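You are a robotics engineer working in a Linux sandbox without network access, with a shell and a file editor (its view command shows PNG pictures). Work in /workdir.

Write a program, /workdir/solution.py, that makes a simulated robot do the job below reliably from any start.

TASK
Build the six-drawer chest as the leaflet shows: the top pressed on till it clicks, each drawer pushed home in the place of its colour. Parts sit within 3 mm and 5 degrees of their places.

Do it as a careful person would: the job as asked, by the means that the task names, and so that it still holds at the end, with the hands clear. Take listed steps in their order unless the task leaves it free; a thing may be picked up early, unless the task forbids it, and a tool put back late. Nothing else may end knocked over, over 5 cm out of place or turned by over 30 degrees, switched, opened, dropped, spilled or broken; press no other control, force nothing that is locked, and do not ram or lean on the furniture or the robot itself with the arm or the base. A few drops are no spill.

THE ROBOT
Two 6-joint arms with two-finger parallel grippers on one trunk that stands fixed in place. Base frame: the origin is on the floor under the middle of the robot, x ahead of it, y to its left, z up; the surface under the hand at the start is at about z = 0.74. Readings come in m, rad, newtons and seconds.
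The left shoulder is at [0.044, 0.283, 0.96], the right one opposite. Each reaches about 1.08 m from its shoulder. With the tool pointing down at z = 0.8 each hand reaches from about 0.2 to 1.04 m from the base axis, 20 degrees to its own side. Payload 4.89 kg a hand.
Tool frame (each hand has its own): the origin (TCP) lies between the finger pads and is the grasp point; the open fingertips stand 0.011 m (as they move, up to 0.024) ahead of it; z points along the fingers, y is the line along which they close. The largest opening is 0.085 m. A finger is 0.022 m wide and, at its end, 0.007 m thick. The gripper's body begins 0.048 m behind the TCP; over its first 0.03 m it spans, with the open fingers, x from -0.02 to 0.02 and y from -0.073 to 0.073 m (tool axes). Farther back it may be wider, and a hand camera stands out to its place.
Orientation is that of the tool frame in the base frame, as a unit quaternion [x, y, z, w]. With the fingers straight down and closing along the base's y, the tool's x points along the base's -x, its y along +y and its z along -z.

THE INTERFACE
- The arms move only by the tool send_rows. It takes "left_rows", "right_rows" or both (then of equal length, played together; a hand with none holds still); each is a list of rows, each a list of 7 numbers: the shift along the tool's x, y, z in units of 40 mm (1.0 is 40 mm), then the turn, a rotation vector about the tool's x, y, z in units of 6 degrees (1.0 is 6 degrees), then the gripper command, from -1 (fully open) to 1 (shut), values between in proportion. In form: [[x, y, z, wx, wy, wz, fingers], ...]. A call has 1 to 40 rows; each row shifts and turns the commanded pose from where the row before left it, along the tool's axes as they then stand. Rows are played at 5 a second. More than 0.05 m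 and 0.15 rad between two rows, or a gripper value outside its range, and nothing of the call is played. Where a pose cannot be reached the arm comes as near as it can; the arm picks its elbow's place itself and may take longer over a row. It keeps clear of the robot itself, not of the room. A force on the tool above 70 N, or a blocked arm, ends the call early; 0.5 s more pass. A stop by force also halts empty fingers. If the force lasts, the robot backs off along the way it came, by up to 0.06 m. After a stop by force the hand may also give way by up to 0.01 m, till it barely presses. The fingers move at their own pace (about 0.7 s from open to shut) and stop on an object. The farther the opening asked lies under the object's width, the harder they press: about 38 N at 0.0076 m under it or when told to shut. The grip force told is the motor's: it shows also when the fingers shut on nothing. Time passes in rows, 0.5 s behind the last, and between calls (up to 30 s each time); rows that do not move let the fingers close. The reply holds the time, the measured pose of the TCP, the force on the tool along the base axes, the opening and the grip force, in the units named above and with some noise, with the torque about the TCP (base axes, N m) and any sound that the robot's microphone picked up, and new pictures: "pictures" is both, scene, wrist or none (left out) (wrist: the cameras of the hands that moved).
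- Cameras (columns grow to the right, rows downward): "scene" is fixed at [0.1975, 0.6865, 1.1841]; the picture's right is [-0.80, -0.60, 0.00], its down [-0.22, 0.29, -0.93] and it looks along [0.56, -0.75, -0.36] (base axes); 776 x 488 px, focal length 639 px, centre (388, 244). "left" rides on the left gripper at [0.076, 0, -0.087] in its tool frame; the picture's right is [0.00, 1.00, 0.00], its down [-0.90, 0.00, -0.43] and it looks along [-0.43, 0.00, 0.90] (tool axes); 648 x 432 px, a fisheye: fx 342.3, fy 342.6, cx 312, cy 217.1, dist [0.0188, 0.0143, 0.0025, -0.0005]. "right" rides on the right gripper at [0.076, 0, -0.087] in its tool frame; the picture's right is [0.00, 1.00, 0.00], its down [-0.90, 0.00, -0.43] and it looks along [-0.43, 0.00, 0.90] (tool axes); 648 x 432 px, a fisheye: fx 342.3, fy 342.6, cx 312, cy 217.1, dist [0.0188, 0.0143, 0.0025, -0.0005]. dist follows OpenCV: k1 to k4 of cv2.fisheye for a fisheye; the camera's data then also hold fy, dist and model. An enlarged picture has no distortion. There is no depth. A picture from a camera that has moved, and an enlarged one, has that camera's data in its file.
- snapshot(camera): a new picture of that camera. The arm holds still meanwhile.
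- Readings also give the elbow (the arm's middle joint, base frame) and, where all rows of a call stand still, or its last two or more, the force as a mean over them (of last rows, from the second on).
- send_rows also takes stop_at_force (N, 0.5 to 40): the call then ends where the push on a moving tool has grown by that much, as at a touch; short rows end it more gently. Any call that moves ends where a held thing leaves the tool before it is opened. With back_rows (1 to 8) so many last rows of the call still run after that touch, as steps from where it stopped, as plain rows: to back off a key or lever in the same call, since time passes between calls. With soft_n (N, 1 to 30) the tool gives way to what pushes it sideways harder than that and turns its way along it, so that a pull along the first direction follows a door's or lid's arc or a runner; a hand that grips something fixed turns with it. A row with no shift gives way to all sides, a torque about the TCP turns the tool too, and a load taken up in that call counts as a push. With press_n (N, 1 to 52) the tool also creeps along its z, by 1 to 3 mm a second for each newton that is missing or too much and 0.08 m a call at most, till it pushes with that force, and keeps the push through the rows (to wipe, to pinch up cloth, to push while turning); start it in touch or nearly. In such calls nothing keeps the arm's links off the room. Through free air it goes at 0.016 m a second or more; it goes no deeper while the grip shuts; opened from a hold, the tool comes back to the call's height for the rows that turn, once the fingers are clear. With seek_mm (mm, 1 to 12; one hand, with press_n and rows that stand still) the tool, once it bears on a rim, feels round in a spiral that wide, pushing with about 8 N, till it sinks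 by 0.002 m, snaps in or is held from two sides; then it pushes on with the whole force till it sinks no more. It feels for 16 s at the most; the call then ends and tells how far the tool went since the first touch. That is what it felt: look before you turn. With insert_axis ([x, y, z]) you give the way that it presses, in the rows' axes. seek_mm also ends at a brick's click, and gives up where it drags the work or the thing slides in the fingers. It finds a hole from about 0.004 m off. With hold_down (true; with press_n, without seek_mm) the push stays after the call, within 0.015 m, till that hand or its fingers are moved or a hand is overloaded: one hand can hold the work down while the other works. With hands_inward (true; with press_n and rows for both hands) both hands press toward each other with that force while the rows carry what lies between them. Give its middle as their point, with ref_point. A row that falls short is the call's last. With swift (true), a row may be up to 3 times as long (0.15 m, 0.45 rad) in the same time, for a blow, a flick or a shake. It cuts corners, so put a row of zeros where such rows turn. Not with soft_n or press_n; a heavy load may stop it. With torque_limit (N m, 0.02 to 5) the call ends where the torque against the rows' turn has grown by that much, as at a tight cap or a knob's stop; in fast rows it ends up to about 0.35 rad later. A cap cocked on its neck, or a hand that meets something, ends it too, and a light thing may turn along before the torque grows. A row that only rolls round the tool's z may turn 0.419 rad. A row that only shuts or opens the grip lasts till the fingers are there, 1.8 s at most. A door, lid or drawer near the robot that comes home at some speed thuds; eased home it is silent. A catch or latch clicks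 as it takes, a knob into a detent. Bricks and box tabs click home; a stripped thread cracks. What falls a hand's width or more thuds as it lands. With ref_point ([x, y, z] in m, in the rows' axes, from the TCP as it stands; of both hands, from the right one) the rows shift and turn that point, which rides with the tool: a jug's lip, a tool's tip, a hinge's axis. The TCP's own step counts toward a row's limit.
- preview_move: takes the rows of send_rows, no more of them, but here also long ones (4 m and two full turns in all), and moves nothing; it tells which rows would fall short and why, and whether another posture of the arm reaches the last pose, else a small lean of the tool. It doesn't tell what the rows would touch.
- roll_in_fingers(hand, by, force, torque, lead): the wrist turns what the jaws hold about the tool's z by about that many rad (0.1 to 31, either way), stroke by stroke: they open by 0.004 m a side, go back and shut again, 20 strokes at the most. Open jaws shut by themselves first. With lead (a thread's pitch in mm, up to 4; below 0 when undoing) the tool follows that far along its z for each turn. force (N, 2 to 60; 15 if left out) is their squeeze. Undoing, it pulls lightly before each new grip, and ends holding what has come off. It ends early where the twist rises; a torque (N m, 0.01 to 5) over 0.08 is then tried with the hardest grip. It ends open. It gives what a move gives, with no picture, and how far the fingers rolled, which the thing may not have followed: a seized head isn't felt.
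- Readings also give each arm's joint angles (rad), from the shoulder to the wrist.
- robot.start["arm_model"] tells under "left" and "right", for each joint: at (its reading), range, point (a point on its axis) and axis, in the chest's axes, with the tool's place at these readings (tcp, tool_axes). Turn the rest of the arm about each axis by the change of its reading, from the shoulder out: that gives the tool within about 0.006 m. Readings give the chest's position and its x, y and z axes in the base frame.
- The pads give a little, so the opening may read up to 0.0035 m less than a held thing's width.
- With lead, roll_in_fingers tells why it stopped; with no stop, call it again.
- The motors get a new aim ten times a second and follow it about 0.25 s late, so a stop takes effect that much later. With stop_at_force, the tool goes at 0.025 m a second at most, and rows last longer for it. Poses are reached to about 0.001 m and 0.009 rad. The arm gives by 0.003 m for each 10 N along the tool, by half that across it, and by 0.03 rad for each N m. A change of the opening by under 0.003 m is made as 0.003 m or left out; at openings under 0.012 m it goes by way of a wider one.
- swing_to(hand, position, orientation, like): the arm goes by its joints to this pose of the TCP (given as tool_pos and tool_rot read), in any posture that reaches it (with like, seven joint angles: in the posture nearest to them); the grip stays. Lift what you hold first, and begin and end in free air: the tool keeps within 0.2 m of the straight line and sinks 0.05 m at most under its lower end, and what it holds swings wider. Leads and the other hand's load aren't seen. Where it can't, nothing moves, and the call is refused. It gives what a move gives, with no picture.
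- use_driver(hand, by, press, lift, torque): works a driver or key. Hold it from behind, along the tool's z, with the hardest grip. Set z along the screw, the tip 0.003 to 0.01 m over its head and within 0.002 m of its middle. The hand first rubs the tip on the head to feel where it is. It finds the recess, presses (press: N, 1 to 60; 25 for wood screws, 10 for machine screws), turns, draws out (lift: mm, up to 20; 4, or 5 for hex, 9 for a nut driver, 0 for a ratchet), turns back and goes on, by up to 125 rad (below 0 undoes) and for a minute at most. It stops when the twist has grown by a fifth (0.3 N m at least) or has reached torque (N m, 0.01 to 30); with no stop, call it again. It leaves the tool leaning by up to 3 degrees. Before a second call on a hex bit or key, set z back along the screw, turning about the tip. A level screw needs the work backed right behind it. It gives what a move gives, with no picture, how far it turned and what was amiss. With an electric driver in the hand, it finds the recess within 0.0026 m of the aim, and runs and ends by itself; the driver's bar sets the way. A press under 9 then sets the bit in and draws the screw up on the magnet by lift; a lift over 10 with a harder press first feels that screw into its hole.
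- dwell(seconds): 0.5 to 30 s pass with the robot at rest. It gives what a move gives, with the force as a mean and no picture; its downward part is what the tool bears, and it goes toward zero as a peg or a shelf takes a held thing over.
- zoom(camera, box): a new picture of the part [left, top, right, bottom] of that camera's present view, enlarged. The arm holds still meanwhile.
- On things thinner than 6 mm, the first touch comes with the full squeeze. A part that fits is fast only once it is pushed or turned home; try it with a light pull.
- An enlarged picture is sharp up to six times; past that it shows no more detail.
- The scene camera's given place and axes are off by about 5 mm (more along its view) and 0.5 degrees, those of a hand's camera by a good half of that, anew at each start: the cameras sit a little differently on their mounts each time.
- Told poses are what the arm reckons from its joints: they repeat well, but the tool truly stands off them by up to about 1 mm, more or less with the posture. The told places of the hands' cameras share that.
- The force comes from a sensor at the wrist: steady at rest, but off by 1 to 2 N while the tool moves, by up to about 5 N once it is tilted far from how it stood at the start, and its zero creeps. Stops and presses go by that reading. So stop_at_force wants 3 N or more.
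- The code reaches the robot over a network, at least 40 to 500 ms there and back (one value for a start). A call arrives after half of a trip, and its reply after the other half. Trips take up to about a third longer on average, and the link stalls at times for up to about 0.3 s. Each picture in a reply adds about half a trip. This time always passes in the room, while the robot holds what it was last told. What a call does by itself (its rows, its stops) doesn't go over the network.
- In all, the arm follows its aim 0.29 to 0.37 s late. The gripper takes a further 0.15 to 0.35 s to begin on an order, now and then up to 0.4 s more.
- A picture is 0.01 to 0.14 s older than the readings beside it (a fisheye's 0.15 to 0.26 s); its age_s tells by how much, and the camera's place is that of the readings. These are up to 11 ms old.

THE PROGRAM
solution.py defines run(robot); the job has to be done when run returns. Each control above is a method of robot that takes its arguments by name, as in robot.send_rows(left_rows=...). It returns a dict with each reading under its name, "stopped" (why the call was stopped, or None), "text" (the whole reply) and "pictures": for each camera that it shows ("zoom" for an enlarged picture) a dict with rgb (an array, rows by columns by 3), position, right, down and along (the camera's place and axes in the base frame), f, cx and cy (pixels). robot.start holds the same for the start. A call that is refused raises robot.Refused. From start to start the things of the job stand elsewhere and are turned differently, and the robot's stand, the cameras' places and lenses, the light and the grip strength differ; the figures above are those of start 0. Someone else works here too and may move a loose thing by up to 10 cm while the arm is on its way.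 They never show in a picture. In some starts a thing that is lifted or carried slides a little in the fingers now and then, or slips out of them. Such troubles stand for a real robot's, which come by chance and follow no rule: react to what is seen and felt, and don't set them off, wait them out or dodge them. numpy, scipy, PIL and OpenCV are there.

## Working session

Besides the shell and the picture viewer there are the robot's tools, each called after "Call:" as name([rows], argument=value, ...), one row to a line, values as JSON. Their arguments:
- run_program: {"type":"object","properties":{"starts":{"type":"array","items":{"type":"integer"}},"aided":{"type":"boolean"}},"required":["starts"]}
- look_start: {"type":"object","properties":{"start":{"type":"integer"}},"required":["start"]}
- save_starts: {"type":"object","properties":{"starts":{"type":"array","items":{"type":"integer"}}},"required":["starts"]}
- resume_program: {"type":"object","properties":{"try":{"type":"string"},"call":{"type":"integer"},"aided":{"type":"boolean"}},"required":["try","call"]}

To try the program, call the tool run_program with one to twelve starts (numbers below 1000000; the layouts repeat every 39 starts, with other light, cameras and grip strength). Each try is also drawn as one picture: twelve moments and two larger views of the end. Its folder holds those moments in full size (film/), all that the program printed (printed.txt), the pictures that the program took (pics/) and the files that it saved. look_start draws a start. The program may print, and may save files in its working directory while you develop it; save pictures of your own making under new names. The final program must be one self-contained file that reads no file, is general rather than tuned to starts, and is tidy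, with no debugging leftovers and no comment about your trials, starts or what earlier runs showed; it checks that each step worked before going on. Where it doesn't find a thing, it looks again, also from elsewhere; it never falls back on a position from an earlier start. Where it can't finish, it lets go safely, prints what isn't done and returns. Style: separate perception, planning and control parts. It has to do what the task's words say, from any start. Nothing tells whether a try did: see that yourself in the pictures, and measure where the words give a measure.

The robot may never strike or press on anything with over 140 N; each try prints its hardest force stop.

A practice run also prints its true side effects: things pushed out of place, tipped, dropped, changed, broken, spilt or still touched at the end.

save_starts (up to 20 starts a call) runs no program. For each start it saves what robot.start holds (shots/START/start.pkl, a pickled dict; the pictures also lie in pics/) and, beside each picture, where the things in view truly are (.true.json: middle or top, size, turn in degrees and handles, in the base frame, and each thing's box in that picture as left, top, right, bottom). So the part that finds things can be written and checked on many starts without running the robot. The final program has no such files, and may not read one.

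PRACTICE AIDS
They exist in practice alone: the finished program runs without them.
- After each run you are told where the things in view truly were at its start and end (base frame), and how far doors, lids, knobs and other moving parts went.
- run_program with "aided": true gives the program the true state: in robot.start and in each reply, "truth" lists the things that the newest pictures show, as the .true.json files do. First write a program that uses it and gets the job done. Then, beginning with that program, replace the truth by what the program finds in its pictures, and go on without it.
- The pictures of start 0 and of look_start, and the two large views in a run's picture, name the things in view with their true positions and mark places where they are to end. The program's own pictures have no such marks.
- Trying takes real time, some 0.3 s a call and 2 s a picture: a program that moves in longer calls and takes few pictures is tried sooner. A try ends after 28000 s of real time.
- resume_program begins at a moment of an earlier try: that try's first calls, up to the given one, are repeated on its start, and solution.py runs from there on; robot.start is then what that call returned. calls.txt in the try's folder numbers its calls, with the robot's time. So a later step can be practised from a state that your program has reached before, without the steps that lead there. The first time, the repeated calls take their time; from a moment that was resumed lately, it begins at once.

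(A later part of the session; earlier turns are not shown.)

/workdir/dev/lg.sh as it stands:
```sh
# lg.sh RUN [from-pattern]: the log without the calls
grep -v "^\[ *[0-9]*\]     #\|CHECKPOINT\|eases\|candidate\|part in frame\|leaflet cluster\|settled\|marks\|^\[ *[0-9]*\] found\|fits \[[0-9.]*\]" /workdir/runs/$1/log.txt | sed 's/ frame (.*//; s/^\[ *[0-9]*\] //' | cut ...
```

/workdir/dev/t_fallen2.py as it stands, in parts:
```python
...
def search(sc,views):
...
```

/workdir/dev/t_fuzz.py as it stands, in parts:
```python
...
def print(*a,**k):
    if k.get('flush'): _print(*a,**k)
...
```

```bash
cd /workdir && sh dev/lg.sh 025_start50 | awk '/STEP the lower left shelf/,/STEP the bottom left/' | head -150
```

```text
STEP the lower left shelf grey
  still there shelf 1.0 (-0.38 -0.19 -0.04 | 0.00 -0.00 0.03)
  gauge shelf 0.99 moved (1.01 0.49 -0.07 | 0.17 -0.17 -0.62)
  gauge shelf 0.97 moved (0.75 0.23 0.53 | -0.22 -0.21 0.01)
  slid False (-28.69 0.99 5.89 | 0.07 -0.02 0.07) [-0.54 -0.19  0.19]
    seen 1.0 face 1.0
  seat shelf 1.0 (-29.99 0.49 -2.49 | 0.59 -0.92 0.45)
  pushed False [ 0.4 -0.4  0.3] [-0.27  0.38  1.2 ]
    seen 1.0 face 1.0
  seat shelf 1.0 (-0.57 0.74 -0.81 | 0.12 0.10 0.09)
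STEP the lower right shelf grey
  still there shelf 1.0 (-0.55 -0.04 0.28 | 0.00 -0.00 -0.04)
  gauge shelf 1.0 moved (0.89 0.46 0.19 | 0.06 -0.07 -0.67)
  gauge shelf 0.96 moved (0.14 0.22 0.44 | -0.08 -0.06 0.00)
  slid False (-28.57 1.25 6.75 | 0.17 -0.13 -0.20) [-0.45 -1.85 -0.27]
    seen 0.92 face 0.99
  seat shelf 1.0 (-29.37 0.81 -2.25 | -0.03 -1.05 -0.17)
  pushed False [ 0.8 -0.2  0.1] [-0.3   0.16  0.41]
    fits [0.49, 0.49, 0.48, 0.46, 0.39, 0.4, 0.44, 0.49, 0.55, 0.72]
    seen 0.72 face 0.0
  seat shelf 0.0 (-70.33 0.83 -0.71 | -0.75 0.00 -0.99)
    fits [0.63, 0.63, 0.63, 0.6, 0.62, 0.46, 0.56, 0.54, 0.6, 0.6]
    seen 0.63 face 0.5
  seat shelf 0.0 (-8.57 0.57 0.53 | 0.03 -0.10 -0.33)
    fits [0.42, 0.42, 0.51, 0.5, 0.45, 0.48, 0.59, 0.69, 0.55, 0.71]
    seen 0.71 face 0.0
  seat shelf 0.0 (-70.62 -1.09 -0.44 | 0.41 -0.03 0.51)
    fits [0.39, 0.39, 0.39, 0.32, 0.2, 0.24, 0.16, 0.17, 0.07, 0.21]
    seen 0.39 face 0.41
  seat shelf 0.0 (-7.55 1.83 -1.31 | -0.14 -0.32 -0.49)
TROUBLE the shelf is not seen in its place
    resting fits [0.95, 0.76, 0.76]
    resting fits [0.92, 0.77, 0.77]
    resting fits [0.97, 0.79, 0.79]
    resting fits [0.81, 0.63, 0.63]
    resting fits [0.9, 0.72, 0.72]
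    resting fits [0.91, 0.73, 0.73]
  fallen? shelf (613.35 174.99 771.50 | -174.78 -2.29 0.09) 0.86 False
  fallen? shelf (613.68 261.51 764.95 | 179.38 -1.05 -0.04) 0.58 False
  fallen? shelf (613.60 260.54 769.00 | 176.89 -3.24 -0.37) 0.82 False
  fallen? shelf (730.34 175.28 765.08 | 0.74 0.53 179.98) 0.97 False
  fallen? shelf (977.33 -506.29 751.10 | 179.55 -60.26 -12.05) 0.58 True
  fallen? shelf (695.12 -152.65 757.62 | -1.04 -27.86 -0.03) 0.94 False
  way up (694.94 -153.18 757.33 | 0.08 -27.87 0.08) 0.97 863 20
  way up (692.28 -153.10 759.98 | -179.85 -27.86 0.07) 0.65 920 304
  way up (794.62 -153.05 813.57 | 179.90 27.88 -179.93) 0.82 798 117
  way up (795.69 -153.02 810.73 | -0.10 27.89 -179.92) 0.98 794 45
fallen shelf 0.65 (-125.12 -33.45 5.35 | -179.85 -27.86 -0.01) 6
  chain [('left', '(57.00 0.00 -15.83 | 0.00 0.00 0.00)', np.float64(55.2)), ('right', '(5.00 0.00 14.50 | 180.00 35.00 180.00)', 55.2)]
    fits [0.65, 0.65, 0.59, 0.65, 0.66, 0.48]
  gauge shelf 0.66 moved (-1.17 0.92 3.83 | -0.49 1.90 -0.43)
  hold out [('left', '(58.96 -0.34 -17.39 | 0.48 -1.99 0.41)', np.float64(55.2)), ('right', '(5.00 0.00 14.50 | 180.00 35.00 180.00)', 55.2)] (645.10 
    fits [0.69, 0.69, 0.69, 0.68, 0.69, 0.59]
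  gauge shelf 0.69 moved (0.16 0.02 0.48 | -0.12 0.47 0.16)
  hold out [('left', '(58.95 -0.49 -17.38 | 0.60 -2.46 0.24)', np.float64(55.2)), ('right', '(111.86 0.00 1.50 | -90.00 0.00 30.00)', np.float64(3.0))
  hold out [('right', '(112.09 0.09 1.50 | -90.00 0.00 29.85)', np.float64(3.0)), ('left', '(5.00 0.00 14.50 | 180.00 35.00 180.00)', 55.2)] (622.22 4
    fits [0.77, 0.82]
  gauge shelf 0.82 moved (7.85 -1.48 -0.14 | -0.08 -0.19 -0.00)
  hold out [('right', '(104.25 1.57 1.29 | -89.84 0.13 29.86)', np.float64(3.0)), ('left', '(5.00 0.00 14.50 | 180.00 35.00 180.00)', 55.2)] (621.96 4
    fits [0.79, 0.35, 1.0]
  gauge shelf 1.0 moved (5.37 -0.02 2.00 | -0.10 19.00 -0.01)
  slid True (-74.95 -0.47 6.51 | -0.04 -0.61 -0.19) [ 0.7 -1.1  1. ]
  gauge shelf 1.0 moved (-0.83 0.01 -0.22 | 0.06 0.30 -0.02)
  slid True (-64.60 0.05 6.80 | 0.02 -0.73 -0.07) [ 0.3 -0.8  1.1]
  gauge shelf 1.0 moved (1.02 -0.05 -0.45 | -0.22 0.14 -0.04)
  slid True (-51.81 -0.33 9.00 | -0.30 -0.69 0.10) [1.7 0.1 0.7]
  gauge shelf 1.0 moved (1.33 0.03 -0.95 | 0.13 0.41 -0.02)
  slid True (-45.10 -0.14 6.12 | -0.07 -0.78 -0.16) [ 0.7 -0.4  0.4]
    fits [0.48, 0.76, 0.9]
  gauge shelf 0.9 moved (-19.12 -0.04 -4.81 | 0.14 2.63 -0.04)
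TROUBLE the shelf sits askew in the fingers
  hold out [('left', '(11.80 0.09 17.76 | -179.96 57.38 -179.83)', 55.2), ('right', '(100.00 -25.46 1.50 | -90.00 0.00 60.00)', np.float64(3.0)), ('le
    fits [0.33, 0.33, 0.51, 0.43, 0.86]
  gauge shelf 0.86 moved (7.67 0.14 -0.16 | -0.19 -28.89 0.31)
  hold out [('left', '(12.28 -0.12 13.70 | 179.91 28.49 179.81)', 55.2), ('right', '(100.00 -25.46 1.50 | -90.00 0.00 60.00)', np.float64(3.0)), ('lef
  hold out [('right', '(99.77 -25.32 1.50 | -90.00 -0.00 59.82)', np.float64(3.0)), ('left', '(5.00 0.00 14.50 | 180.00 35.00 180.00)', 55.2)] (642.26
  gauge shelf 0.85 moved (0.90 2.33 -2.01 | 0.15 -1.10 -0.57)
  hold out [('right', '(99.19 -26.66 1.66 | -89.11 0.67 60.40)', np.float64(3.0)), ('left', '(5.00 0.00 14.50 | 180.00 35.00 180.00)', 55.2)] (613.52 
  gauge shelf 0.83 moved (0.44 0.36 2.73 | 0.19 0.74 0.34)
    resting fits [0.95, 0.74, 0.74]
    resting fits [0.91, 0.75, 0.75]
    resting fits [0.95, 0.79, 0.79]
    resting fits [0.81, 0.64, 0.63]
    resting fits [0.89, 0.7, 0.71]
    resting fits [0.91, 0.73, 0.73]
  still there shelf 0.81 (4.81 -0.22 1.05 | 0.00 0.00 0.05)
  gauge shelf 0.8 moved (2.55 0.08 2.69 | -0.17 1.56 0.37)
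  gauge shelf 0.82 moved (-1.31 -0.30 0.64 | -0.02 -0.00 -0.05)
  slid False (-26.30 -0.90 6.50 | -0.16 -0.04 0.21) [ 0.58 -0.28 -0.52]
    seen 0.98 face 0.96
  seat shelf 1.0 (-29.13 0.46 -2.61 | 0.59 -1.09 -0.18)
  pushed False [0.  0.  0.1] [-1.99  0.    0.44]
    seen 0.95 face 0.94
  seat shelf 1.0 (2.63 0.35 -0.45 | -0.04 0.13 -0.01)
STEP the upper left shelf grey
  still there shelf 1.0 (-0.21 -0.51 0.57 | 0.00 -0.00 0.03)
  gauge shelf 0.99 moved (0.77 0.50 0.47 | -0.08 -0.15 -0.40)
  gauge shelf 0.98 moved (0.42 0.15 -0.82 | -0.02 -0.20 0.05)
  slid False (-28.98 0.16 5.49 | -0.02 0.02 0.09) [ 0.17 -0.48  0.08]
    seen 1.0 face 1.0
  seat shelf 1.0 (-30.84 0.39 -2.59 | 0.53 -0.89 0.49)
  pushed False [ 1.  -0.5  0.2] [ 1.11  0.59 -0.1 ]
    fits [0.24, 0.24, 0.24, 0.31, 0.35, 0.42, 0.52, 0.58, 0.58, 0.58]
    seen 0.58 face 0.0
  seat shelf 0.0 (-48.62 2.44 -0.70 | -0.10 -0.05 -1.83)
    fits [0.3, 0.3, 0.3, 0.23, 0.21, 0.22, 0.31, 0.32, 0.32, 0.32]
    seen 0.32 face 0.0
  seat shelf 0.0 (-48.18 -0.43 -0.81 | 0.01 -0.03 0.18)
    fits [0.44, 0.44, 0.33, 0.41, 0.29, 0.35, 0.43, 0.47, 0.5, 0.5]
    seen 0.5 face 0.0
  seat shelf 0.0 (-56.39 -0.39 -0.81 | 0.03 0.07 -0.45)
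    fits [0.14, 0.14, 0.07, 0.19, 0.2, 0.28, 0.14, 0.05, 0.08, 0.06]
    seen 0.28 face 0.42
  seat shelf 0.0 (-32.68 0.55 -1.26 | -0.00 -0.13 -0.13)
TROUBLE the shelf is not seen in its place
    resting fits [0.95, 0.75, 0.74]
    resting fits [0.9, 0.77, 0.77]
    resting fits [0.95, 0.78, 0.78]
    resting fits [0.81, 0.63, 0.63]
    resting fits [0.89, 0.73, 0.73]
    resting fits [0.91, 0.72, 0.72]
  fallen? shelf (730.50 262.03 764.70 | -2.27 0.83 179.97) 0.82 False
  fallen? shelf (980.82 -507.33 750.46 | -179.75 -60.95 -12.36) 0.58 True
  fallen? shelf (966.06 -504.78 765.97 | 174.14 -59.98 -12.40) 0.47 True
  fallen? shelf (972.26 -303.41 852.34 | -100.93 -15.85 89.30) 0.45 True
  fallen? shelf (961.79 -501.84 775.15 | -179.77 -60.36 -12.46) 0.54 True
  fallen? shelf (976.08 -210.14 854.81 | 107.14 -64.29 -111.48) 0.35 True
  way up (978.18 -505.73 751.36 | -179.99 -59.92 -12.39) 0.42 447 468
  way up (983.29 -507.21 749.22 | 0.35 -60.93 -12.42) 0.53 453 296
  way up (1037.67 -518.79 849.78 | 0.63 60.26 167.81) 0.52 445 323
  way up (1034.93 -517.96 853.17 | 179.07 59.67 167.44) 0.45 460 387
fallen shelf 0.53 (166.30 -387.54 -5.78 | 0.35 -60.93 -12.33) 3
  way up (967.50 -502.63 768.94 | -165.45 -59.78 -12.54) 0.32 404 511
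  way up (971.38 -503.12 767.16 | 14.24 -59.98 -12.38) 0.31 340 411
  way up (1027.54 -515.70 865.64 | -14.49 59.64 167.33) 0.33 357 411
  way up (1024.51 -515.84 865.80 | 165.73 59.94 167.54) 0.29 357 489
fallen shelf 0.33 (210.56 -395.95 110.64 | -14.49 59.64 167.41) 3
  fallen? shelf (1086.13 -465.19 797.98 | -15.70 -38.99 -169.77) 0.54 True
  fallen? shelf (614.90 261.68 768.02 | -179.78 -0.41 -0.07) 0.79 False
  fallen? shelf (1091.01 -463.44 790.31 | -16.71 -39.34 -169.56) 0.55 True
  fallen? shelf (1097.32 -462.11 783.65 | 163.45 -40.23 -169.23) 0.49 True
  fallen? shelf (614.88 261.57 768.34 | -179.88 -0.37 -0.06) 0.78 False
  fallen? shelf (1035.98 -445.98 844.34 | 142.47 13.28 -91.05) 0.43 True
  way up (1090.89 -468.04 781.63 | -11.60 -45.54 -175.24) 0.44 363 414
  way up (1089.05 -468.38 776.87 | 171.37 -49.00 -174.61) 0.36 389 526
  way up (1006.99 -474.64 866.12 | -171.52 43.34 4.93) 0.43 404 418
  way up (1010.65 -474.64 863.66 | 10.23 46.53 5.01) 0.4 354 414
fallen shelf 0.43 (189.95 -354.93 111.11 | -171.52 43.34 5.02) 3
  way up (1087.17 -469.11 784.65 | -11.04 -46.47 -175.07) 0.46 379 398
  way up (1085.89 -468.65 782.61 | 169.18 -49.03 -174.40) 0.41 406 509
```

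```bash
cd /workdir && sh dev/lg.sh 025_start42 | awk '/STEP the left upright/,/STEP the back/' | head -120; echo ------; sh dev/lg.sh 025_start43 | awk '/STEP the upper right shelf/,/STEP the bottom left/' | head -60
```

```text
STEP the left upright grey
  still there upright 0.95 (-0.75 -0.04 0.06 | 0.05 0.01 0.06)
  gauge upright 0.86 moved (-1.74 -0.58 -0.73 | -0.32 1.84 0.21)
TROUBLE the upright slipped out of the left hand
    resting fits [0.97, 0.74, 0.74]
    resting fits [0.84, 0.73, 0.71]
    resting fits [0.85, 0.68, 0.68]
    resting fits [0.89, 0.66, 0.66]
    resting fits [0.92, 0.74, 0.73]
    resting fits [0.88, 0.71, 0.71]
  fallen? upright (801.69 136.95 766.23 | -82.08 11.66 -119.57) 0.86 True
  fallen? upright (868.32 -83.02 721.77 | 1.59 -0.56 -0.43) 0.12 False
  fallen? upright (801.72 136.94 766.14 | 81.86 -11.60 60.42) 0.85 True
  fallen? upright (875.47 -88.60 739.40 | 3.23 -2.02 -3.63) 0.36 False
  fallen? upright (801.73 136.95 766.12 | 81.98 -11.64 60.43) 0.85 True
  fallen? upright (818.89 -111.00 934.79 | 93.20 3.32 179.95) 0.36 True
  way up (801.91 136.25 767.15 | -82.70 11.78 -119.51) 0.9 3743 203
  way up (899.47 77.82 781.20 | 97.43 11.85 -119.50) 0.61 2520 1233
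  way up (899.19 77.98 781.20 | -97.42 -11.84 60.50) 0.62 2473 1278
  way up (801.91 136.25 767.15 | 82.69 -11.78 60.49) 0.9 3741 205
fallen upright 0.9 (-65.05 156.15 12.93 | 82.70 -11.78 60.51) 6
  chain [('left', '(27.00 27.15 56.35 | 90.00 0.00 0.00)', np.float64(45.3)), ('right', '(-47.11 0.00 59.65 | 180.00 -67.50 0.00)', np.float64(9.0)), 
TROUBLE the left hand did not close on the upright
    resting fits [0.97, 0.74, 0.74]
    resting fits [0.85, 0.72, 0.72]
    resting fits [0.85, 0.68, 0.69]
    resting fits [0.89, 0.65, 0.65]
    resting fits [0.91, 0.74, 0.74]
    resting fits [0.89, 0.7, 0.7]
  fallen? upright (814.46 141.26 766.42 | -82.30 10.77 -127.97) 0.86 True
  fallen? upright (870.13 -76.85 720.57 | 4.79 -1.39 -0.77) 0.02 False
  fallen? upright (814.31 141.24 766.79 | -82.51 10.73 -127.97) 0.84 True
  fallen? upright (813.99 141.44 766.74 | -83.07 10.83 -127.92) 0.84 True
  fallen? upright (874.72 -86.37 733.98 | 4.09 -1.34 -4.54) 0.31 False
  fallen? upright (814.00 141.45 766.71 | -83.06 10.84 -127.92) 0.84 True
  way up (814.51 140.53 766.80 | -82.43 10.95 -127.89) 0.88 3730 318
  way up (902.24 68.62 781.57 | 97.63 10.96 -127.88) 0.63 2643 1328
  way up (902.24 68.63 781.56 | -97.63 -10.96 52.12) 0.63 2646 1325
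  way up (814.51 140.53 766.80 | 82.43 -10.95 52.11) 0.88 3731 317
fallen upright 0.88 (-52.46 160.45 12.57 | 82.43 -10.95 52.14) 6
  chain [('left', '(38.00 27.15 56.35 | 90.00 0.00 0.00)', np.float64(45.3)), ('right', '(-47.11 0.00 59.65 | 180.00 -67.50 0.00)', np.float64(9.0)), 
TROUBLE the left hand did not close on the upright
    resting fits [0.97, 0.76, 0.76]
    resting fits [0.86, 0.76, 0.76]
    resting fits [0.85, 0.69, 0.69]
    resting fits [0.89, 0.64, 0.64]
    resting fits [0.92, 0.75, 0.75]
    resting fits [0.88, 0.72, 0.72]
  chain [('left', '(0.00 29.67 56.35 | -90.00 0.00 157.50)', np.float64(45.3)), ('right', '(45.31 0.00 15.30 | 180.00 -45.00 180.00)', np.float64(9.0)
TROUBLE the left hand did not close on the upright
    resting fits [0.96, 0.74, 0.74]
    resting fits [0.86, 0.72, 0.71]
    resting fits [0.84, 0.68, 0.68]
    resting fits [0.88, 0.67, 0.67]
    resting fits [0.93, 0.75, 0.75]
    resting fits [0.88, 0.71, 0.71]
  chain [('left', '(27.00 29.67 56.35 | -90.00 0.00 157.50)', np.float64(45.3)), ('right', '(-47.11 0.00 59.65 | 180.00 -67.50 0.00)', np.float64(9.0)
TROUBLE the left hand did not close on the upright
    resting fits [0.96, 0.74, 0.73]
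    resting fits [0.86, 0.74, 0.74]
    resting fits [0.84, 0.67, 0.67]
    resting fits [0.88, 0.66, 0.66]
    resting fits [0.91, 0.76, 0.76]
    resting fits [0.89, 0.7, 0.7]
  chain [('left', '(27.00 29.67 56.35 | 90.00 0.00 -22.50)', np.float64(45.3)), ('right', '(-47.11 0.00 59.65 | 180.00 -67.50 0.00)', np.float64(9.0))
  gauge upright 0.9 moved (-1.48 0.15 0.19 | -0.32 0.01 0.17)
  hold out [('left', '(29.10 29.21 56.32 | 90.30 0.12 -22.72)', np.float64(45.3)), ('right', '(-47.11 0.00 59.65 | 180.00 -67.50 0.00)', np.float64(9.
  gauge upright 0.88 moved (-0.57 -0.41 0.15 | 0.01 0.03 0.02)
  hold out [('left', '(29.65 29.62 56.19 | 90.30 0.09 -22.74)', np.float64(45.3)), ('right', '(-47.11 0.00 59.65 | 180.00 -67.50 0.00)', np.float64(9.
  hold out [('right', '(-46.95 -0.00 60.44 | 180.00 -67.54 -0.00)', np.float64(9.0)), ('left', '(0.00 0.00 113.00 | 180.00 45.00 -0.00)', 9)] (706.89 
  gauge upright 0.92 moved (0.85 -0.22 0.89 | 0.14 -0.06 -0.02)
  hold out [('right', '(-47.73 0.35 59.60 | 179.63 -67.48 0.36)', np.float64(9.0)), ('left', '(0.00 0.00 113.00 | 180.00 45.00 -0.00)', 9)] (746.06 -2
  gauge upright 0.95 moved (0.33 -0.27 0.40 | -0.16 -0.20 0.09)
  gauge upright 0.93 moved (-0.30 0.25 0.40 | 0.03 -0.02 -0.00)
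  threaded True [[-49.4, -0.3, -19.12], [50.6, -0.21, -19.08]] [-0.8  -2.24  1.19]
  down -1.5 False (0.70 0.24 -0.10 | -0.13 -0.02 0.05) [-0.81 -1.24  1.45]
    seen 0.97 face 0.98
  seat upright 1.0 (0.19 -0.02 -0.10 | -0.02 0.19 0.11)
STEP the back sheet grey
------
STEP the upper right shelf grey
  still there shelf 1.0 (0.38 -0.65 0.30 | -0.00 -0.00 0.10)
  gauge shelf 1.0 moved (0.34 -0.07 -0.19 | -0.14 -0.10 -0.02)
TROUBLE the shelf slipped out of the left hand
    resting fits [0.91, 0.69, 0.69]
    resting fits [0.97, 0.76, 0.76]
    resting fits [0.91, 0.67, 0.67]
    resting fits [0.91, 0.74, 0.74]
    resting fits [0.87, 0.69, 0.69]
    resting fits [0.92, 0.72, 0.72]
  fallen? shelf (669.10 126.97 761.15 | -11.22 0.64 5.19) 0.88 True
  fallen? shelf (782.38 138.33 767.52 | -165.76 1.72 -174.45) 0.69 True
  fallen? shelf (666.24 127.52 766.21 | 172.06 -1.63 5.82) 0.73 True
  fallen? shelf (782.30 138.33 767.92 | -165.67 1.61 -174.48) 0.69 True
  fallen? shelf (781.52 138.60 767.63 | -8.21 -1.54 -174.71) 0.68 True
  fallen? shelf (1063.27 -207.95 866.82 | -177.98 52.60 -23.86) 0.49 True
  way up (668.65 126.96 761.82 | -11.60 0.89 5.09) 0.95 1445 6
  way up (667.07 127.61 765.29 | 168.31 0.94 5.09) 0.63 1389 304
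  way up (780.50 137.48 762.74 | -168.41 -0.97 -174.91) 0.76 1512 249
  way up (782.24 137.08 760.00 | 11.61 -0.93 -174.90) 0.88 1351 80
fallen shelf 0.95 (-198.15 147.44 8.57 | -11.60 0.89 5.02) 6
TROUBLE no hand can take the part where it lies and bring it to its place
    resting fits [0.9, 0.68, 0.67]
    resting fits [0.97, 0.74, 0.74]
    resting fits [0.91, 0.67, 0.66]
    resting fits [0.92, 0.73, 0.73]
    resting fits [0.88, 0.71, 0.7]
    resting fits [0.92, 0.72, 0.73]
  chain [('left', '(3.00 0.00 21.49 | 180.00 -22.50 180.00)', np.float64(55.2)), ('right', '(100.00 -25.46 1.50 | -90.00 0.00 60.00)', np.float64(3.0)
  gauge shelf 1.0 moved (0.36 -0.08 -0.57 | -0.05 0.00 -0.09)
  hold out [('left', '(2.10 0.07 21.98 | 179.95 -22.38 -179.89)', np.float64(55.2)), ('right', '(57.00 -30.59 1.50 | 90.00 0.00 -157.50)', np.float64(
  gauge shelf 1.0 moved (-0.46 0.02 0.21 | 0.05 0.17 0.09)
  hold out [('left', '(2.50 0.06 21.78 | -180.00 -22.22 180.00)', np.float64(55.2)), ('right', '(57.00 -30.59 1.50 | 90.00 0.00 -157.50)', np.float64(
  hold out [('right', '(57.14 -30.71 1.50 | 90.00 0.00 -157.80)', np.float64(3.0)), ('left', '(5.00 0.00 14.50 | 180.00 35.00 180.00)', 55.2)] (664.60
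  gauge shelf 1.0 moved (-0.76 -0.60 0.27 | 0.09 -0.14 0.09)
  hold out [('right', '(57.86 -30.20 1.14 | 90.03 -0.17 -157.89)', np.float64(3.0)), ('left', '(5.00 0.00 14.50 | 180.00 35.00 180.00)', 55.2)] (664.2
  gauge shelf 0.99 moved (1.25 0.07 0.51 | 0.01 0.04 0.00)
  slid False (-28.62 -0.50 6.25 | -0.02 0.02 0.23) [-0.44  1.29 -2.79]
    seen 1.0 face 1.0
  seat shelf 1.0 (-28.77 -0.48 -1.07 | 0.36 -0.80 0.55)
  pushed False [-0.4  0.1 -0.5] [-0.52  0.98 -2.37]
    seen 0.99 face 0.99
  seat shelf 1.0 (0.42 -0.05 0.12 | 0.33 0.04 0.20)
STEP the bottom left drawer yellow
```

```bash
cd /workdir && ls runs/025_start50 | head -100; grep -n "STEP the lower right shelf" -A70 runs/025_start50/log.txt | cut -c1-220 | head -110
```

```text
calls.txt
d001_there_upright.jpg
d002_gauge_upright.jpg
d003_gauge_upright.jpg
d004_gauge_upright.jpg
d005_seat_upright.jpg
d006_there_upright.jpg
d007_gauge_upright.jpg
d008_gauge_upright.jpg
d009_gauge_upright.jpg
d010_seat_upright.jpg
d011_there_upright.jpg
d012_gauge_upright.jpg
d013_gauge_upright.jpg
d014_gauge_upright.jpg
d015_gauge_upright.jpg
d016_gauge_upright.jpg
d017_seat_upright.jpg
d018_there_back_sheet.jpg
d019_gauge_back_sheet.jpg
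d020_gauge_back_sheet.jpg
d021_gauge_back_sheet.jpg
d022_gauge_back_sheet.jpg
d023_seat_back_sheet.jpg
d024_there_top.jpg
d025_gauge_top.jpg
d026_gauge_top.jpg
d027_gauge_top.jpg
d028_seat_top.jpg
d029_there_shelf.jpg
d030_gauge_shelf.jpg
d031_gauge_shelf.jpg
d032_seat_shelf.jpg
d033_seat_shelf.jpg
d034_there_shelf.jpg
d035_gauge_shelf.jpg
d036_gauge_shelf.jpg
d037_seat_shelf.jpg
d038_seat_shelf.jpg
d039_seat_shelf.jpg
d040_seat_shelf.jpg
d041_seat_shelf.jpg
d042_fallen_shelf.jpg
d043_gauge_shelf.jpg
d044_gauge_shelf.jpg
d045_gauge_shelf.jpg
d046_gauge_shelf.jpg
d047_gauge_shelf.jpg
d048_gauge_shelf.jpg
d049_gauge_shelf.jpg
d050_gauge_shelf.jpg
d051_gauge_shelf.jpg
d052_gauge_shelf.jpg
d053_gauge_shelf.jpg
d054_there_shelf.jpg
d055_gauge_shelf.jpg
d056_gauge_shelf.jpg
d057_seat_shelf.jpg
d058_seat_shelf.jpg
d059_there_shelf.jpg
d060_gauge_shelf.jpg
d061_gauge_shelf.jpg
d062_seat_shelf.jpg
d063_seat_shelf.jpg
d064_seat_shelf.jpg
d065_seat_shelf.jpg
d066_seat_shelf.jpg
d067_fallen_shelf.jpg
d068_fallen_shelf.jpg
d069_fallen_shelf.jpg
d070_fallen_shelf.jpg
d071_fallen_shelf.jpg
d072_there_shelf.jpg
d073_gauge_shelf.jpg
d074_gauge_shelf.jpg
d075_seat_shelf.jpg
d076_seat_shelf.jpg
d077_seat_shelf.jpg
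d078_seat_shelf.jpg
d079_fallen_shelf.jpg
d080_fallen_shelf.jpg
d081_gauge_shelf.jpg
d082_gauge_shelf.jpg
d083_seat_shelf.jpg
d084_seat_shelf.jpg
d085_seat_shelf.jpg
d086_there_yellow_drawer.jpg
d087_gauge_yellow_drawer.jpg
d088_gauge_yellow_drawer.jpg
d089_seat_yellow_drawer.jpg
d090_seat_yellow_drawer.jpg
d091_there_blue_drawer.jpg
d092_gauge_blue_drawer.jpg
d093_gauge_blue_drawer.jpg
d094_seat_blue_drawer.jpg
d095_seat_blue_drawer.jpg
d096_there_blue_drawer.jpg
d097_gauge_blue_drawer.jpg
d098_gauge_blue_drawer.jpg
d099_seat_blue_drawer.jpg
203:[ 689] STEP the lower right shelf grey
204-[ 689]   eases []
205-[ 689]   eases [1.6, 0.2, 0.2, 1.6, 0.2, 0.2, 1.6, 0.2, 0.2, 1.6, 0.2, 0.2, -6.7, -1.1, -1.1, 1.6, 0.2, 0.2]
206-[ 694]     resting fits [1.0]
207-[ 694]   still there shelf 1.0 (-0.55 -0.04 0.28 | 0.00 -0.00 -0.04)
208-[ 694]   marks shelf [1. 0.]
209-[ 706]     fits [1.0]
210-[ 706]   gauge shelf 1.0 moved (0.89 0.46 0.19 | 0.06 -0.07 -0.67) frame (816.81 -119.39 753.63 | 0.00 0.00 -0.03)
211-[ 706]         part in frame (-200.06 208.44 65.78 | 0.03 -0.07 -0.54)
212-[ 706] CHECKPOINT call 233 t=None fetched
213-[ 713]     fits [0.96]
214-[ 713]   gauge shelf 0.96 moved (0.14 0.22 0.44 | -0.08 -0.06 0.00) frame (817.16 -119.67 753.51 | 0.00 0.00 0.06)
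215-[ 713]         part in frame (-194.51 -31.78 54.97 | -0.05 0.23 -0.27)
216-[ 720]   settled after 3 [[-0.17, -0.02, -0.15], [-0.17, -0.34, 0.11]]
217-[ 731]   slid False (-28.57 1.25 6.75 | 0.17 -0.13 -0.20) [-0.45 -1.85 -0.27]
218-[ 741]     fits [0.92]
219-[ 742]     seen 0.92 face 0.99
220-[ 742]   seat shelf 1.0 (-29.37 0.81 -2.25 | -0.03 -1.05 -0.17) frame (817.36 -119.49 754.63 | 0.00 0.00 0.07)
221-[ 756]   pushed False [ 0.8 -0.2  0.1] [-0.3   0.16  0.41]
222-[ 766]     fits [0.49, 0.49, 0.48, 0.46, 0.39, 0.4, 0.44, 0.49, 0.55, 0.72]
223-[ 766]     seen 0.72 face 0.0
224-[ 766]   seat shelf 0.0 (-70.33 0.83 -0.71 | -0.75 0.00 -0.99) frame (817.55 -119.29 754.32 | 0.00 0.00 0.06)
225-[ 772]     fits [0.63, 0.63, 0.63, 0.6, 0.62, 0.46, 0.56, 0.54, 0.6, 0.6]
226-[ 772]     seen 0.63 face 0.5
227-[ 772]   seat shelf 0.0 (-8.57 0.57 0.53 | 0.03 -0.10 -0.33) frame (817.07 -119.39 753.10 | 0.00 0.00 0.08)
228-[ 778]     fits [0.42, 0.42, 0.51, 0.5, 0.45, 0.48, 0.59, 0.69, 0.55, 0.71]
229-[ 778]     seen 0.71 face 0.0
230-[ 778]   seat shelf 0.0 (-70.62 -1.09 -0.44 | 0.41 -0.03 0.51) frame (817.18 -119.06 754.07 | 0.00 0.00 0.20)
231-[ 785]     fits [0.39, 0.39, 0.39, 0.32, 0.2, 0.24, 0.16, 0.17, 0.07, 0.21]
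232-[ 785]     seen 0.39 face 0.41
233-[ 785]   seat shelf 0.0 (-7.55 1.83 -1.31 | -0.14 -0.32 -0.49) frame (817.38 -119.89 754.56 | 0.00 0.00 0.05)
234-[ 785] TROUBLE the shelf is not seen in its place
235-[ 789] CHECKPOINT call 260 t=512.9 stood down
236-[ 813]     resting fits [0.95, 0.76, 0.76]
237-[ 813]   candidate drawer (608.31 -358.50 754.44 | 0.00 -0.00 -6.34) 0.95
238-[ 814]     resting fits [0.92, 0.77, 0.77]
239-[ 814]   candidate drawer (905.95 -252.60 754.28 | 0.00 0.00 -169.64) 0.92
240-[ 814]     resting fits [0.97, 0.79, 0.79]
241-[ 814]   candidate drawer (802.18 -361.04 754.17 | 0.00 -0.00 -0.07) 0.97
242-[ 814]     resting fits [0.81, 0.63, 0.63]
243-[ 814]   candidate drawer (809.30 -488.08 754.52 | -0.00 -0.00 -32.66) 0.81
244-[ 814]     resting fits [0.9, 0.72, 0.72]
245-[ 814]   candidate drawer (645.66 -512.68 754.55 | -0.00 -0.00 29.83) 0.9
246-[ 815]     resting fits [0.91, 0.73, 0.73]
247-[ 815]   candidate drawer (632.79 -268.99 754.55 | 0.00 -0.00 -0.04) 0.91
248-[ 815] found [('yellow drawer', '(-209.35 -238.74 -0.19 | -0.00 -0.00 -6.41)'), ('red drawer', '(88.42 -133.22 -0.35 | 0.00 0.00 -169.71)'), ('yellow drawer', '(-15.48 -241.53 -0.46 | -0.00 -0.00 -0.14)'), ('blue dra
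249-[ 815]     resting fits [0.32]
250-[ 815]   candidate shelf (748.38 -153.05 801.72 | 0.00 0.00 0.33) 0.32
251-[ 815]     resting fits [0.92]
252-[ 815]   candidate shelf (616.45 261.42 764.76 | 0.00 -0.00 -0.02) 0.92
253-[ 815]   marks shelf [1. 0.]
254-[ 815]     resting fits [0.99]
255-[ 815]   candidate shelf (616.53 175.38 764.29 | -0.00 -0.00 0.00) 0.99
256-[ 815]   marks shelf [1. 0.]
257-[ 815]     resting fits [0.48]
258-[ 815]   candidate shelf (691.00 -152.70 766.20 | -0.00 0.00 -0.68) 0.48
259-[ 815]     resting fits [0.47]
260-[ 815]   candidate shelf (691.02 -153.02 766.21 | -0.00 0.00 -0.21) 0.47
261-[ 815]     resting fits [0.34]
262-[ 815]   candidate shelf (691.84 -155.21 766.75 | 0.00 -0.00 9.76) 0.34
263-[ 815]     resting fits [0.35]
264-[ 815]   candidate shelf (690.88 -150.18 765.98 | -0.00 -0.00 -10.08) 0.35
265-[ 815]     resting fits [0.33]
266-[ 815]   candidate shelf (688.93 -156.15 766.82 | 0.00 0.00 10.68) 0.33
267-[ 815]     resting fits [0.4]
268-[ 815]   candidate shelf (690.82 -158.00 766.95 | 0.00 0.00 0.19) 0.4
269-[ 815]     resting fits [0.45]
270-[ 815]   candidate shelf (682.06 -574.23 766.65 | -0.00 -0.00 -0.07) 0.45
271-[ 815]     resting fits [0.42]
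272-[ 815]   candidate shelf (689.59 -573.70 766.13 | -0.00 0.00 0.07) 0.42
273-[ 815]     resting fits [0.44]
```

```bash
cd /workdir && cat dev/mont.py | head -30; python3 - <<'E'
import cv2, numpy as np
ims=[cv2.imread(f'/workdir/runs/025_start50/{n}.jpg') for n in ('d037_seat_shelf','d038_seat_shelf','d062_seat_shelf','d063_seat_shelf')]
print([i.shape for i in ims])
h=min(i.shape[0] for i in ims)
ims=[cv2.resize(i,(int(i.shape[1]*500/i.shape[0]),500)) for i in ims]
w=max(i.shape[1] for i in ims)
ims=[np.pad(i,((0,0),(0,w-i.shape[1]),(0,0))) for i in ims]
cv2.imwrite('/tmp/m.png',np.vstack([np.hstack(ims[:2]),np.hstack(ims[2:])]))
E
sed -n 240,256p runs/025_start50/calls.txt | cut -c1-250
```

```text
import sys, cv2, numpy as np
def mont(files,out='/tmp/m.png',cols=3,size=648):
    ims=[]
    for f in files:
        im=cv2.imread(f); s=size/max(im.shape[:2]); im=cv2.resize(im,None,fx=s,fy=s,interpolation=cv2.INTER_AREA if s<1 else cv2.INTER_CUBIC)
        cv2.putText(im,f.split('/')[-1],(5,18),0,0.6,(255,0,255),2); ims.append(im)
    h=max(i.shape[0] for i in ims)
    ims=[cv2.copyMakeBorder(i,0,h-i.shape[0],0,size-i.shape[1],cv2.BORDER_CONSTANT) for i in ims]
    while len(ims)%cols: ims.append(ims[0]*0)
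    cv2.imwrite(out,np.vstack([np.hstack(ims[i:i+cols]) for i in range(0,len(ims),cols)]))
if __name__=='__main__':
    a=sys.argv[1:]; mont(a[3:],a[0],int(a[1]),int(a[2]))
[(648, 648, 3), (648, 648, 3), (648, 648, 3), (648, 648, 3)]
240 473.9 s send_rows
241 475.8 s send_rows
242 477.1 s send_rows
243 479.3 s send_rows
244 481.2 s send_rows
245 481.3 s zoom
246 483.5 s send_rows
247 485.5 s send_rows
248 489.0 s send_rows
249 490.9 s send_rows
250 492.8 s send_rows
251 494.6 s send_rows
252 496.5 s send_rows
253 496.7 s zoom
254 500.1 s send_rows
255 500.2 s zoom
256 503.2 s send_rows
```

View /tmp/m.png

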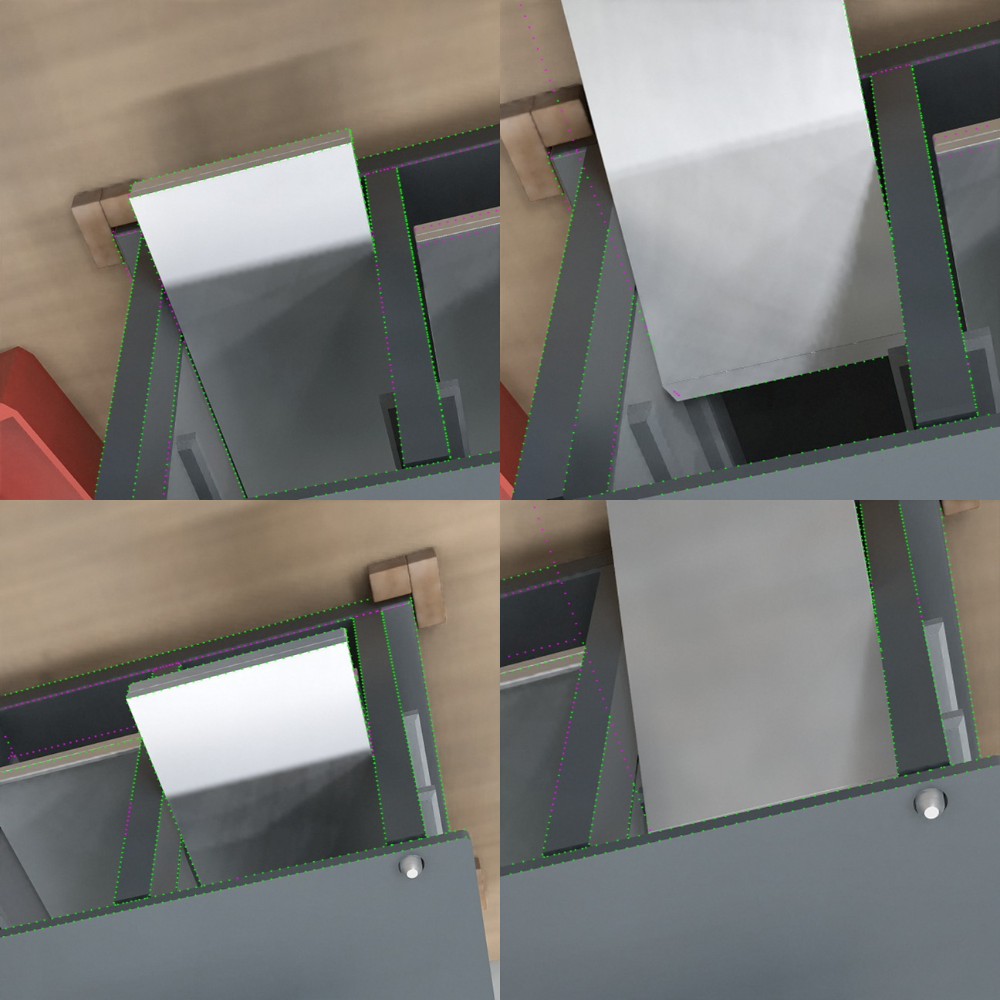

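```bash
cd /workdir && python3 - <<'E'
import re,glob,numpy as np
for f in sorted(glob.glob('runs/0[12][0-9]_start*/log.txt')):
    t=open(f).read()
    m=re.search(r'\] frame \(([-\d.]+) ([-\d.]+) ([-\d.]+)',t)
    if not m: continue
    g=[float(x) for x in re.findall(r'gauge shelf .* frame \([-\d.]+ [-\d.]+ ([-\d.]+)',t)]
    s=[float(x) for x in re.findall(r'seat shelf .* frame \([-\d.]+ [-\d.]+ ([-\d.]+)',t)]
    d=[float(x) for x in re.findall(r'gauge \w+ drawer .* frame \([-\d.]+ [-\d.]+ ([-\d.]+)',t)]
    sd=[float(x) for x in re.findall(r'seat \w+ drawer .* frame \([-\d.]+ [-\d.]+ ([-\d.]+)',t)]
    f_=lambda a: f'{np.mean(a):.1f} [{min(a):.1f} {max(a):.1f}]' if a else '-'
    if s: print(f.split('/')[1],m.groups(),'gauge',f_(g),'seat',f_(s),'drawer',f_(d),f_(sd))
E
grep -h "mounts" runs/025_*/log.txt | cut -c1-200
```

```text
014_start0 ('816.42', '-70.51', '752.20') gauge 752.2 [751.8 753.0] seat 752.3 [751.5 753.2] drawer 752.5 [752.0 753.2] 752.4 [751.1 753.7]
014_start2 ('866.42', '-20.11', '752.92') gauge 753.0 [752.5 753.9] seat 752.9 [752.2 753.8] drawer 753.0 [752.4 753.8] 753.1 [751.8 754.3]
014_start3 ('866.99', '-19.95', '752.67') gauge 752.5 [752.1 752.8] seat 752.7 [752.0 753.6] drawer 753.1 [752.7 753.6] 753.5 [753.0 754.1]
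015_start10 ('866.61', '-70.03', '752.33') gauge 751.8 [751.2 752.3] seat 752.2 [751.7 752.5] drawer 752.2 [752.0 752.3] 751.8 [751.0 752.4]
015_start11 ('816.34', '-119.70', '753.39') gauge 753.3 [753.0 753.4] seat 753.3 [753.1 753.5] drawer 753.3 [752.9 753.5] 753.0 [752.6 753.6]
015_start12 ('866.21', '-120.08', '752.64') gauge 752.5 [752.3 752.6] seat 752.6 [752.2 753.0] drawer 752.5 [752.3 752.8] 752.1 [751.5 752.7]
015_start13 ('817.02', '-19.93', '752.79') gauge 752.8 [752.5 753.0] seat 752.8 [752.5 753.0] drawer 752.7 [752.1 753.5] 752.3 [751.5 753.1]
015_start3 ('866.96', '-19.98', '753.24') gauge 753.2 [753.0 753.6] seat 753.2 [753.0 753.6] drawer 753.2 [752.9 753.4] 752.8 [751.8 753.4]
015_start4 ('866.10', '-20.55', '752.93') gauge 752.7 [752.3 752.9] seat 752.8 [752.5 753.1] drawer 752.8 [752.6 753.0] 752.4 [751.8 753.1]
015_start5 ('866.68', '-19.76', '753.53') gauge 753.5 [753.3 753.7] seat 753.6 [753.4 753.7] drawer 753.4 [753.1 753.9] 753.0 [752.0 753.7]
015_start6 ('816.49', '-20.47', '752.27') gauge 752.3 [752.0 752.6] seat 752.3 [752.0 752.4] drawer 752.1 [751.7 752.3] 751.8 [750.9 752.5]
015_start7 ('866.38', '-69.82', '752.81') gauge 752.6 [752.3 752.8] seat 752.8 [752.5 753.1] drawer 752.7 [752.4 752.8] 752.6 [752.1 753.0]
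015_start8 ('866.73', '-19.83', '752.74') gauge 752.6 [752.5 752.7] seat 752.6 [752.4 752.9] drawer 752.7 [752.4 753.0] 752.5 [751.5 752.9]
015_start9 ('866.02', '-20.12', '752.72') gauge 752.5 [752.2 752.7] seat 752.7 [752.4 753.0] drawer 752.6 [752.4 752.9] 752.4 [751.5 752.9]
018_start1 ('866.09', '-119.58', '753.07') gauge 753.0 [752.5 753.5] seat 753.2 [752.9 753.4] drawer 752.7 [750.7 753.2] 752.5 [751.6 753.3]
018_start12 ('866.12', '-119.97', '752.40') gauge 752.3 [752.0 752.4] seat 752.4 [752.1 752.7] drawer - -
018_start13 ('817.10', '-19.92', '753.37') gauge 753.3 [752.9 753.4] seat 753.3 [753.1 753.5] drawer 753.2 [752.2 753.4] 752.9 [752.0 753.6]
018_start14 ('816.11', '-70.68', '753.15') gauge 753.0 [752.6 753.2] seat 753.2 [752.9 753.5] drawer - -
018_start5 ('866.79', '-19.74', '753.13') gauge 753.0 [752.9 753.1] seat 753.1 [752.7 753.9] drawer 753.1 [752.8 753.5] 752.6 [752.1 753.4]
018_start8 ('866.90', '-19.59', '753.06') gauge 752.9 [752.0 753.1] seat 753.1 [752.8 753.2] drawer 752.9 [752.6 753.2] 752.6 [751.7 753.2]
024_start40 ('865.89', '-121.02', '752.50') gauge 752.4 [752.0 752.8] seat 752.6 [752.3 753.3] drawer 752.3 [752.0 752.5] 752.1 [751.3 752.7]
024_start41 ('866.36', '-19.57', '753.74') gauge 753.6 [753.5 753.8] seat 753.9 [753.4 754.5] drawer - -
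024_start42 ('866.97', '-19.94', '754.01') gauge 753.5 [752.5 753.9] seat 754.1 [753.7 754.6] drawer - -
024_start49 ('865.93', '-70.45', '753.12') gauge 752.9 [752.4 753.4] seat 753.3 [752.9 753.6] drawer 753.0 [752.5 753.1] 752.5 [751.7 753.1]
024_start50 ('816.81', '-119.41', '753.78') gauge 753.4 [752.1 753.8] seat 753.7 [753.4 754.8] drawer - -
024_start53 ('816.17', '-70.32', '753.45') gauge 753.3 [753.1 753.5] seat 753.6 [752.9 754.6] drawer 753.3 [753.1 753.5] 753.2 [752.8 753.7]
024_start54 ('866.64', '-20.20', '753.21') gauge 753.0 [752.9 753.2] seat 753.1 [752.3 754.2] drawer - -
024_start56 ('815.84', '-120.25', '754.27') gauge 754.1 [753.8 754.3] seat 755.3 [754.2 755.6] drawer - -
025_start41 ('866.41', '-19.38', '753.66') gauge 753.5 [753.2 753.7] seat 753.6 [753.3 753.9] drawer 753.5 [753.2 753.9] 753.2 [752.5 754.0]
025_start42 ('866.90', '-19.93', '754.22') gauge 754.1 [753.8 754.2] seat 754.2 [753.9 754.5] drawer 754.1 [753.7 754.5] 753.9 [752.8 754.4]
025_start43 ('866.97', '-20.26', '753.25') gauge 753.2 [752.8 753.3] seat 753.3 [753.1 753.5] drawer 753.2 [753.0 753.5] 752.7 [751.9 753.4]
025_start48 ('866.81', '-20.50', '752.21') gauge 752.1 [751.9 752.2] seat 752.1 [751.6 752.6] drawer 752.1 [751.9 752.3] 751.7 [750.8 752.5]
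025_start50 ('816.81', '-119.39', '753.63') gauge 753.7 [753.2 754.4] seat 754.6 [753.1 755.0] drawer 753.4 [753.1 753.6] 753.9 [753.4 754.4]
025_start54 ('866.71', '-20.12', '752.77') gauge 752.6 [752.3 752.8] seat 752.7 [752.5 753.1] drawer 752.7 [752.3 752.9] 752.3 [751.6 752.9]
025_start56 ('815.94', '-120.31', '753.54') gauge 753.4 [753.1 753.5] seat 753.6 [753.2 754.0] drawer 753.4 [753.1 753.5] 753.1 [752.2 753.8]
025_start57 ('815.74', '-118.86', '753.74') gauge 753.7 [753.7 753.8] seat 754.0 [753.7 754.1] drawer 753.6 [753.2 753.9] 753.2 [753.0 753.9]
025_start58 ('817.03', '-69.86', '752.84') gauge 752.7 [752.5 752.8] seat 752.8 [752.4 753.0] drawer 752.7 [752.4 753.0] 752.5 [751.8 753.0]
[  89] mounts ['(3.61 0.28 -0.79 | 0.16 -0.28 0.13)', '(0.08 -0.54 1.16 | 0.09 0.03 0.24)']
[  81] mounts ['(-0.24 -1.14 -0.27 | 0.03 0.36 -0.02)', '(-0.68 1.93 1.33 | -0.33 -0.04 0.50)']
[  75] mounts ['(0.69 2.18 2.78 | 0.19 -0.37 -0.27)', '(0.34 1.10 2.53 | 0.31 0.10 -0.07)']
[  92] mounts ['(-5.03 1.66 4.14 | -0.02 0.19 -0.04)', '(-2.00 -1.64 5.49 | 0.02 0.10 0.27)']
[  89] mounts ['(1.64 2.83 -0.86 | -0.25 0.18 0.19)', '(-0.62 0.66 -2.66 | 0.22 -0.19 0.07)']
[  88] mounts ['(-0.87 -1.72 -5.58 | 0.11 -0.04 -0.16)', '(0.08 -1.45 -5.17 | 0.26 -0.06 0.22)']
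[  83] mounts ['(0.09 2.08 0.33 | 0.04 -0.08 -0.12)', '(-0.51 1.14 3.49 | 0.10 0.30 -0.19)']
[  69] mounts ['(-0.02 1.02 -4.82 | 0.02 -0.26 0.06)', '(0.86 -0.45 1.86 | -0.01 -0.06 0.48)']
[  85] mounts ['(0.19 4.27 1.76 | 0.65 0.41 0.13)', '(-1.78 -0.79 -3.23 | -0.18 -0.08 0.06)']
```

```bash
cd /workdir && sh dev/lg.sh 025_start50 | awk '/STEP the upper left shelf/,/STEP the bottom left/' | grep -v "resting fits" | tail -n +45 | awk '!/fallen\? shelf \((9[5-9]|10)/ && !/way up \((9[5-9]|10)/' | head -120
```

```text
fallen shelf 0.43 (189.95 -354.93 111.11 | -171.52 43.34 5.02) 3
fallen shelf 0.46 (270.12 -349.27 29.64 | -11.04 -46.47 -174.98) 3
  fallen? shelf (616.31 261.32 764.14 | -0.12 -0.58 -0.10) 0.94 False
  fallen? shelf (730.12 260.57 770.44 | -179.21 0.48 179.95) 0.67 False
  fallen? shelf (1102.56 -466.60 779.78 | 169.63 -40.63 -174.46) 0.32 True
  fallen? shelf (730.14 260.68 769.92 | -179.32 0.24 180.00) 0.67 False
  fallen? shelf (730.04 261.01 765.73 | 0.25 0.11 -179.97) 0.95 False
  fallen? shelf (615.28 260.89 768.47 | 179.49 -0.60 -0.08) 0.79 False
  fallen? shelf (905.64 -173.44 963.17 | -165.04 -77.40 151.05) 0.54 True
  way up (905.49 -192.67 961.06 | -144.12 -72.61 125.60) 0.24 426 1133
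  way up (902.54 -192.42 960.24 | 36.81 -72.48 124.55) 0.23 511 1278
  way up (883.99 -164.13 1071.82 | -37.61 73.68 -56.47) 0.21 467 1187
  way up (885.99 -164.35 1068.69 | 144.05 71.94 -54.81) 0.22 424 1136
fallen shelf 0.24 (88.02 -73.11 206.05 | -144.12 -72.61 125.69) 6
  still there shelf 1.0 (-0.25 -0.96 0.19 | 0.00 -0.00 0.05)
  gauge shelf 0.99 moved (1.05 0.38 0.49 | -0.24 -0.10 -0.82)
  gauge shelf 0.98 moved (0.08 0.23 -0.74 | -0.03 -0.15 0.03)
  slid False (-28.55 0.88 5.85 | -0.08 -0.02 -0.23) [ 0.59 -0.33 -0.14]
    seen 1.0 face 1.0
  seat shelf 1.0 (-30.27 0.67 -2.74 | 0.74 -1.03 0.35)
    seen 1.0 face 1.0
  seat shelf 1.0 (-29.64 0.91 -2.93 | 0.16 -1.28 0.10)
    seen 0.9 face 1.0
  seat shelf 1.0 (-30.45 0.83 -2.20 | -0.06 -0.86 -0.06)
  pushed False [ 0.7 -0.6 -0.5] [ 1.21  0.16 -0.27]
    seen 1.0 face 1.0
  seat shelf 1.0 (-0.15 1.38 -0.49 | -0.14 0.23 -0.01)
STEP the upper right shelf grey
TROUBLE the part for it is not to be seen
  fallen? shelf (670.06 -85.16 756.24 | -0.41 -27.57 -0.53) 0.9 False
  way up (669.04 -84.97 756.34 | 0.01 -27.78 -0.48) 0.97 1001 7
  way up (665.92 -84.94 758.08 | -179.99 -27.78 -0.48) 0.69 1184 237
  way up (768.69 -85.79 812.62 | 179.98 27.66 179.53) 0.96 984 28
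  way up (769.66 -85.80 809.36 | -0.02 27.81 179.53) 0.98 931 28
fallen shelf 0.97 (-148.47 34.43 2.00 | 0.01 -27.78 -0.34) 6
  chain [('left', '(57.00 0.00 1.99 | 180.00 22.50 180.00)', np.float64(55.2)), ('right', '(111.86 0.00 1.50 | -90.00 0.00 30.00)', np.float64(3.0)), 
TROUBLE the shelf is caught where it lies
  fallen? shelf (755.72 -83.20 758.47 | 178.86 -0.47 -179.67) 0.78 True
  fallen? shelf (755.74 -83.20 758.36 | 178.78 -0.43 -179.66) 0.79 True
  fallen? shelf (755.00 -83.74 751.66 | -0.62 -2.04 -179.75) 0.91 True
  way up (754.49 -83.67 752.01 | -0.20 -2.60 -179.79) 0.92 1166 128
  way up (754.98 -83.09 758.32 | 178.82 -2.30 -179.73) 0.68 1305 336
  way up (639.11 -83.98 760.49 | -179.71 2.44 0.24) 0.69 1237 342
  way up (640.51 -84.07 757.30 | 0.22 2.55 0.22) 0.92 1232 101
fallen shelf 0.92 (-177.01 35.25 2.96 | 0.21 2.55 0.36) 6
    fits [0.68, 0.99]
  gauge shelf 0.99 moved (1.73 0.14 3.08 | -0.25 25.43 -0.01)
  gauge shelf 0.98 moved (-1.30 0.05 1.42 | 0.10 0.31 -0.02)
  slid False (-26.67 0.11 7.67 | 0.01 -0.12 -0.05) [1.26 1.51 0.33]
    seen 1.0 face 1.0
  seat shelf 1.0 (-26.55 0.81 -2.85 | -0.43 -1.14 -0.22)
    seen 0.98 face 1.0
  seat shelf 1.0 (-26.55 0.53 -2.34 | -0.33 -1.28 -0.34)
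  pushed False [ 0.6 -0.  -0.1] [-0.11  1.25  1.14]
    seen 0.96 face 1.0
  seat shelf 1.0 (0.48 0.56 -1.11 | -0.24 0.02 -0.26)
STEP the bottom left drawer yellow
```

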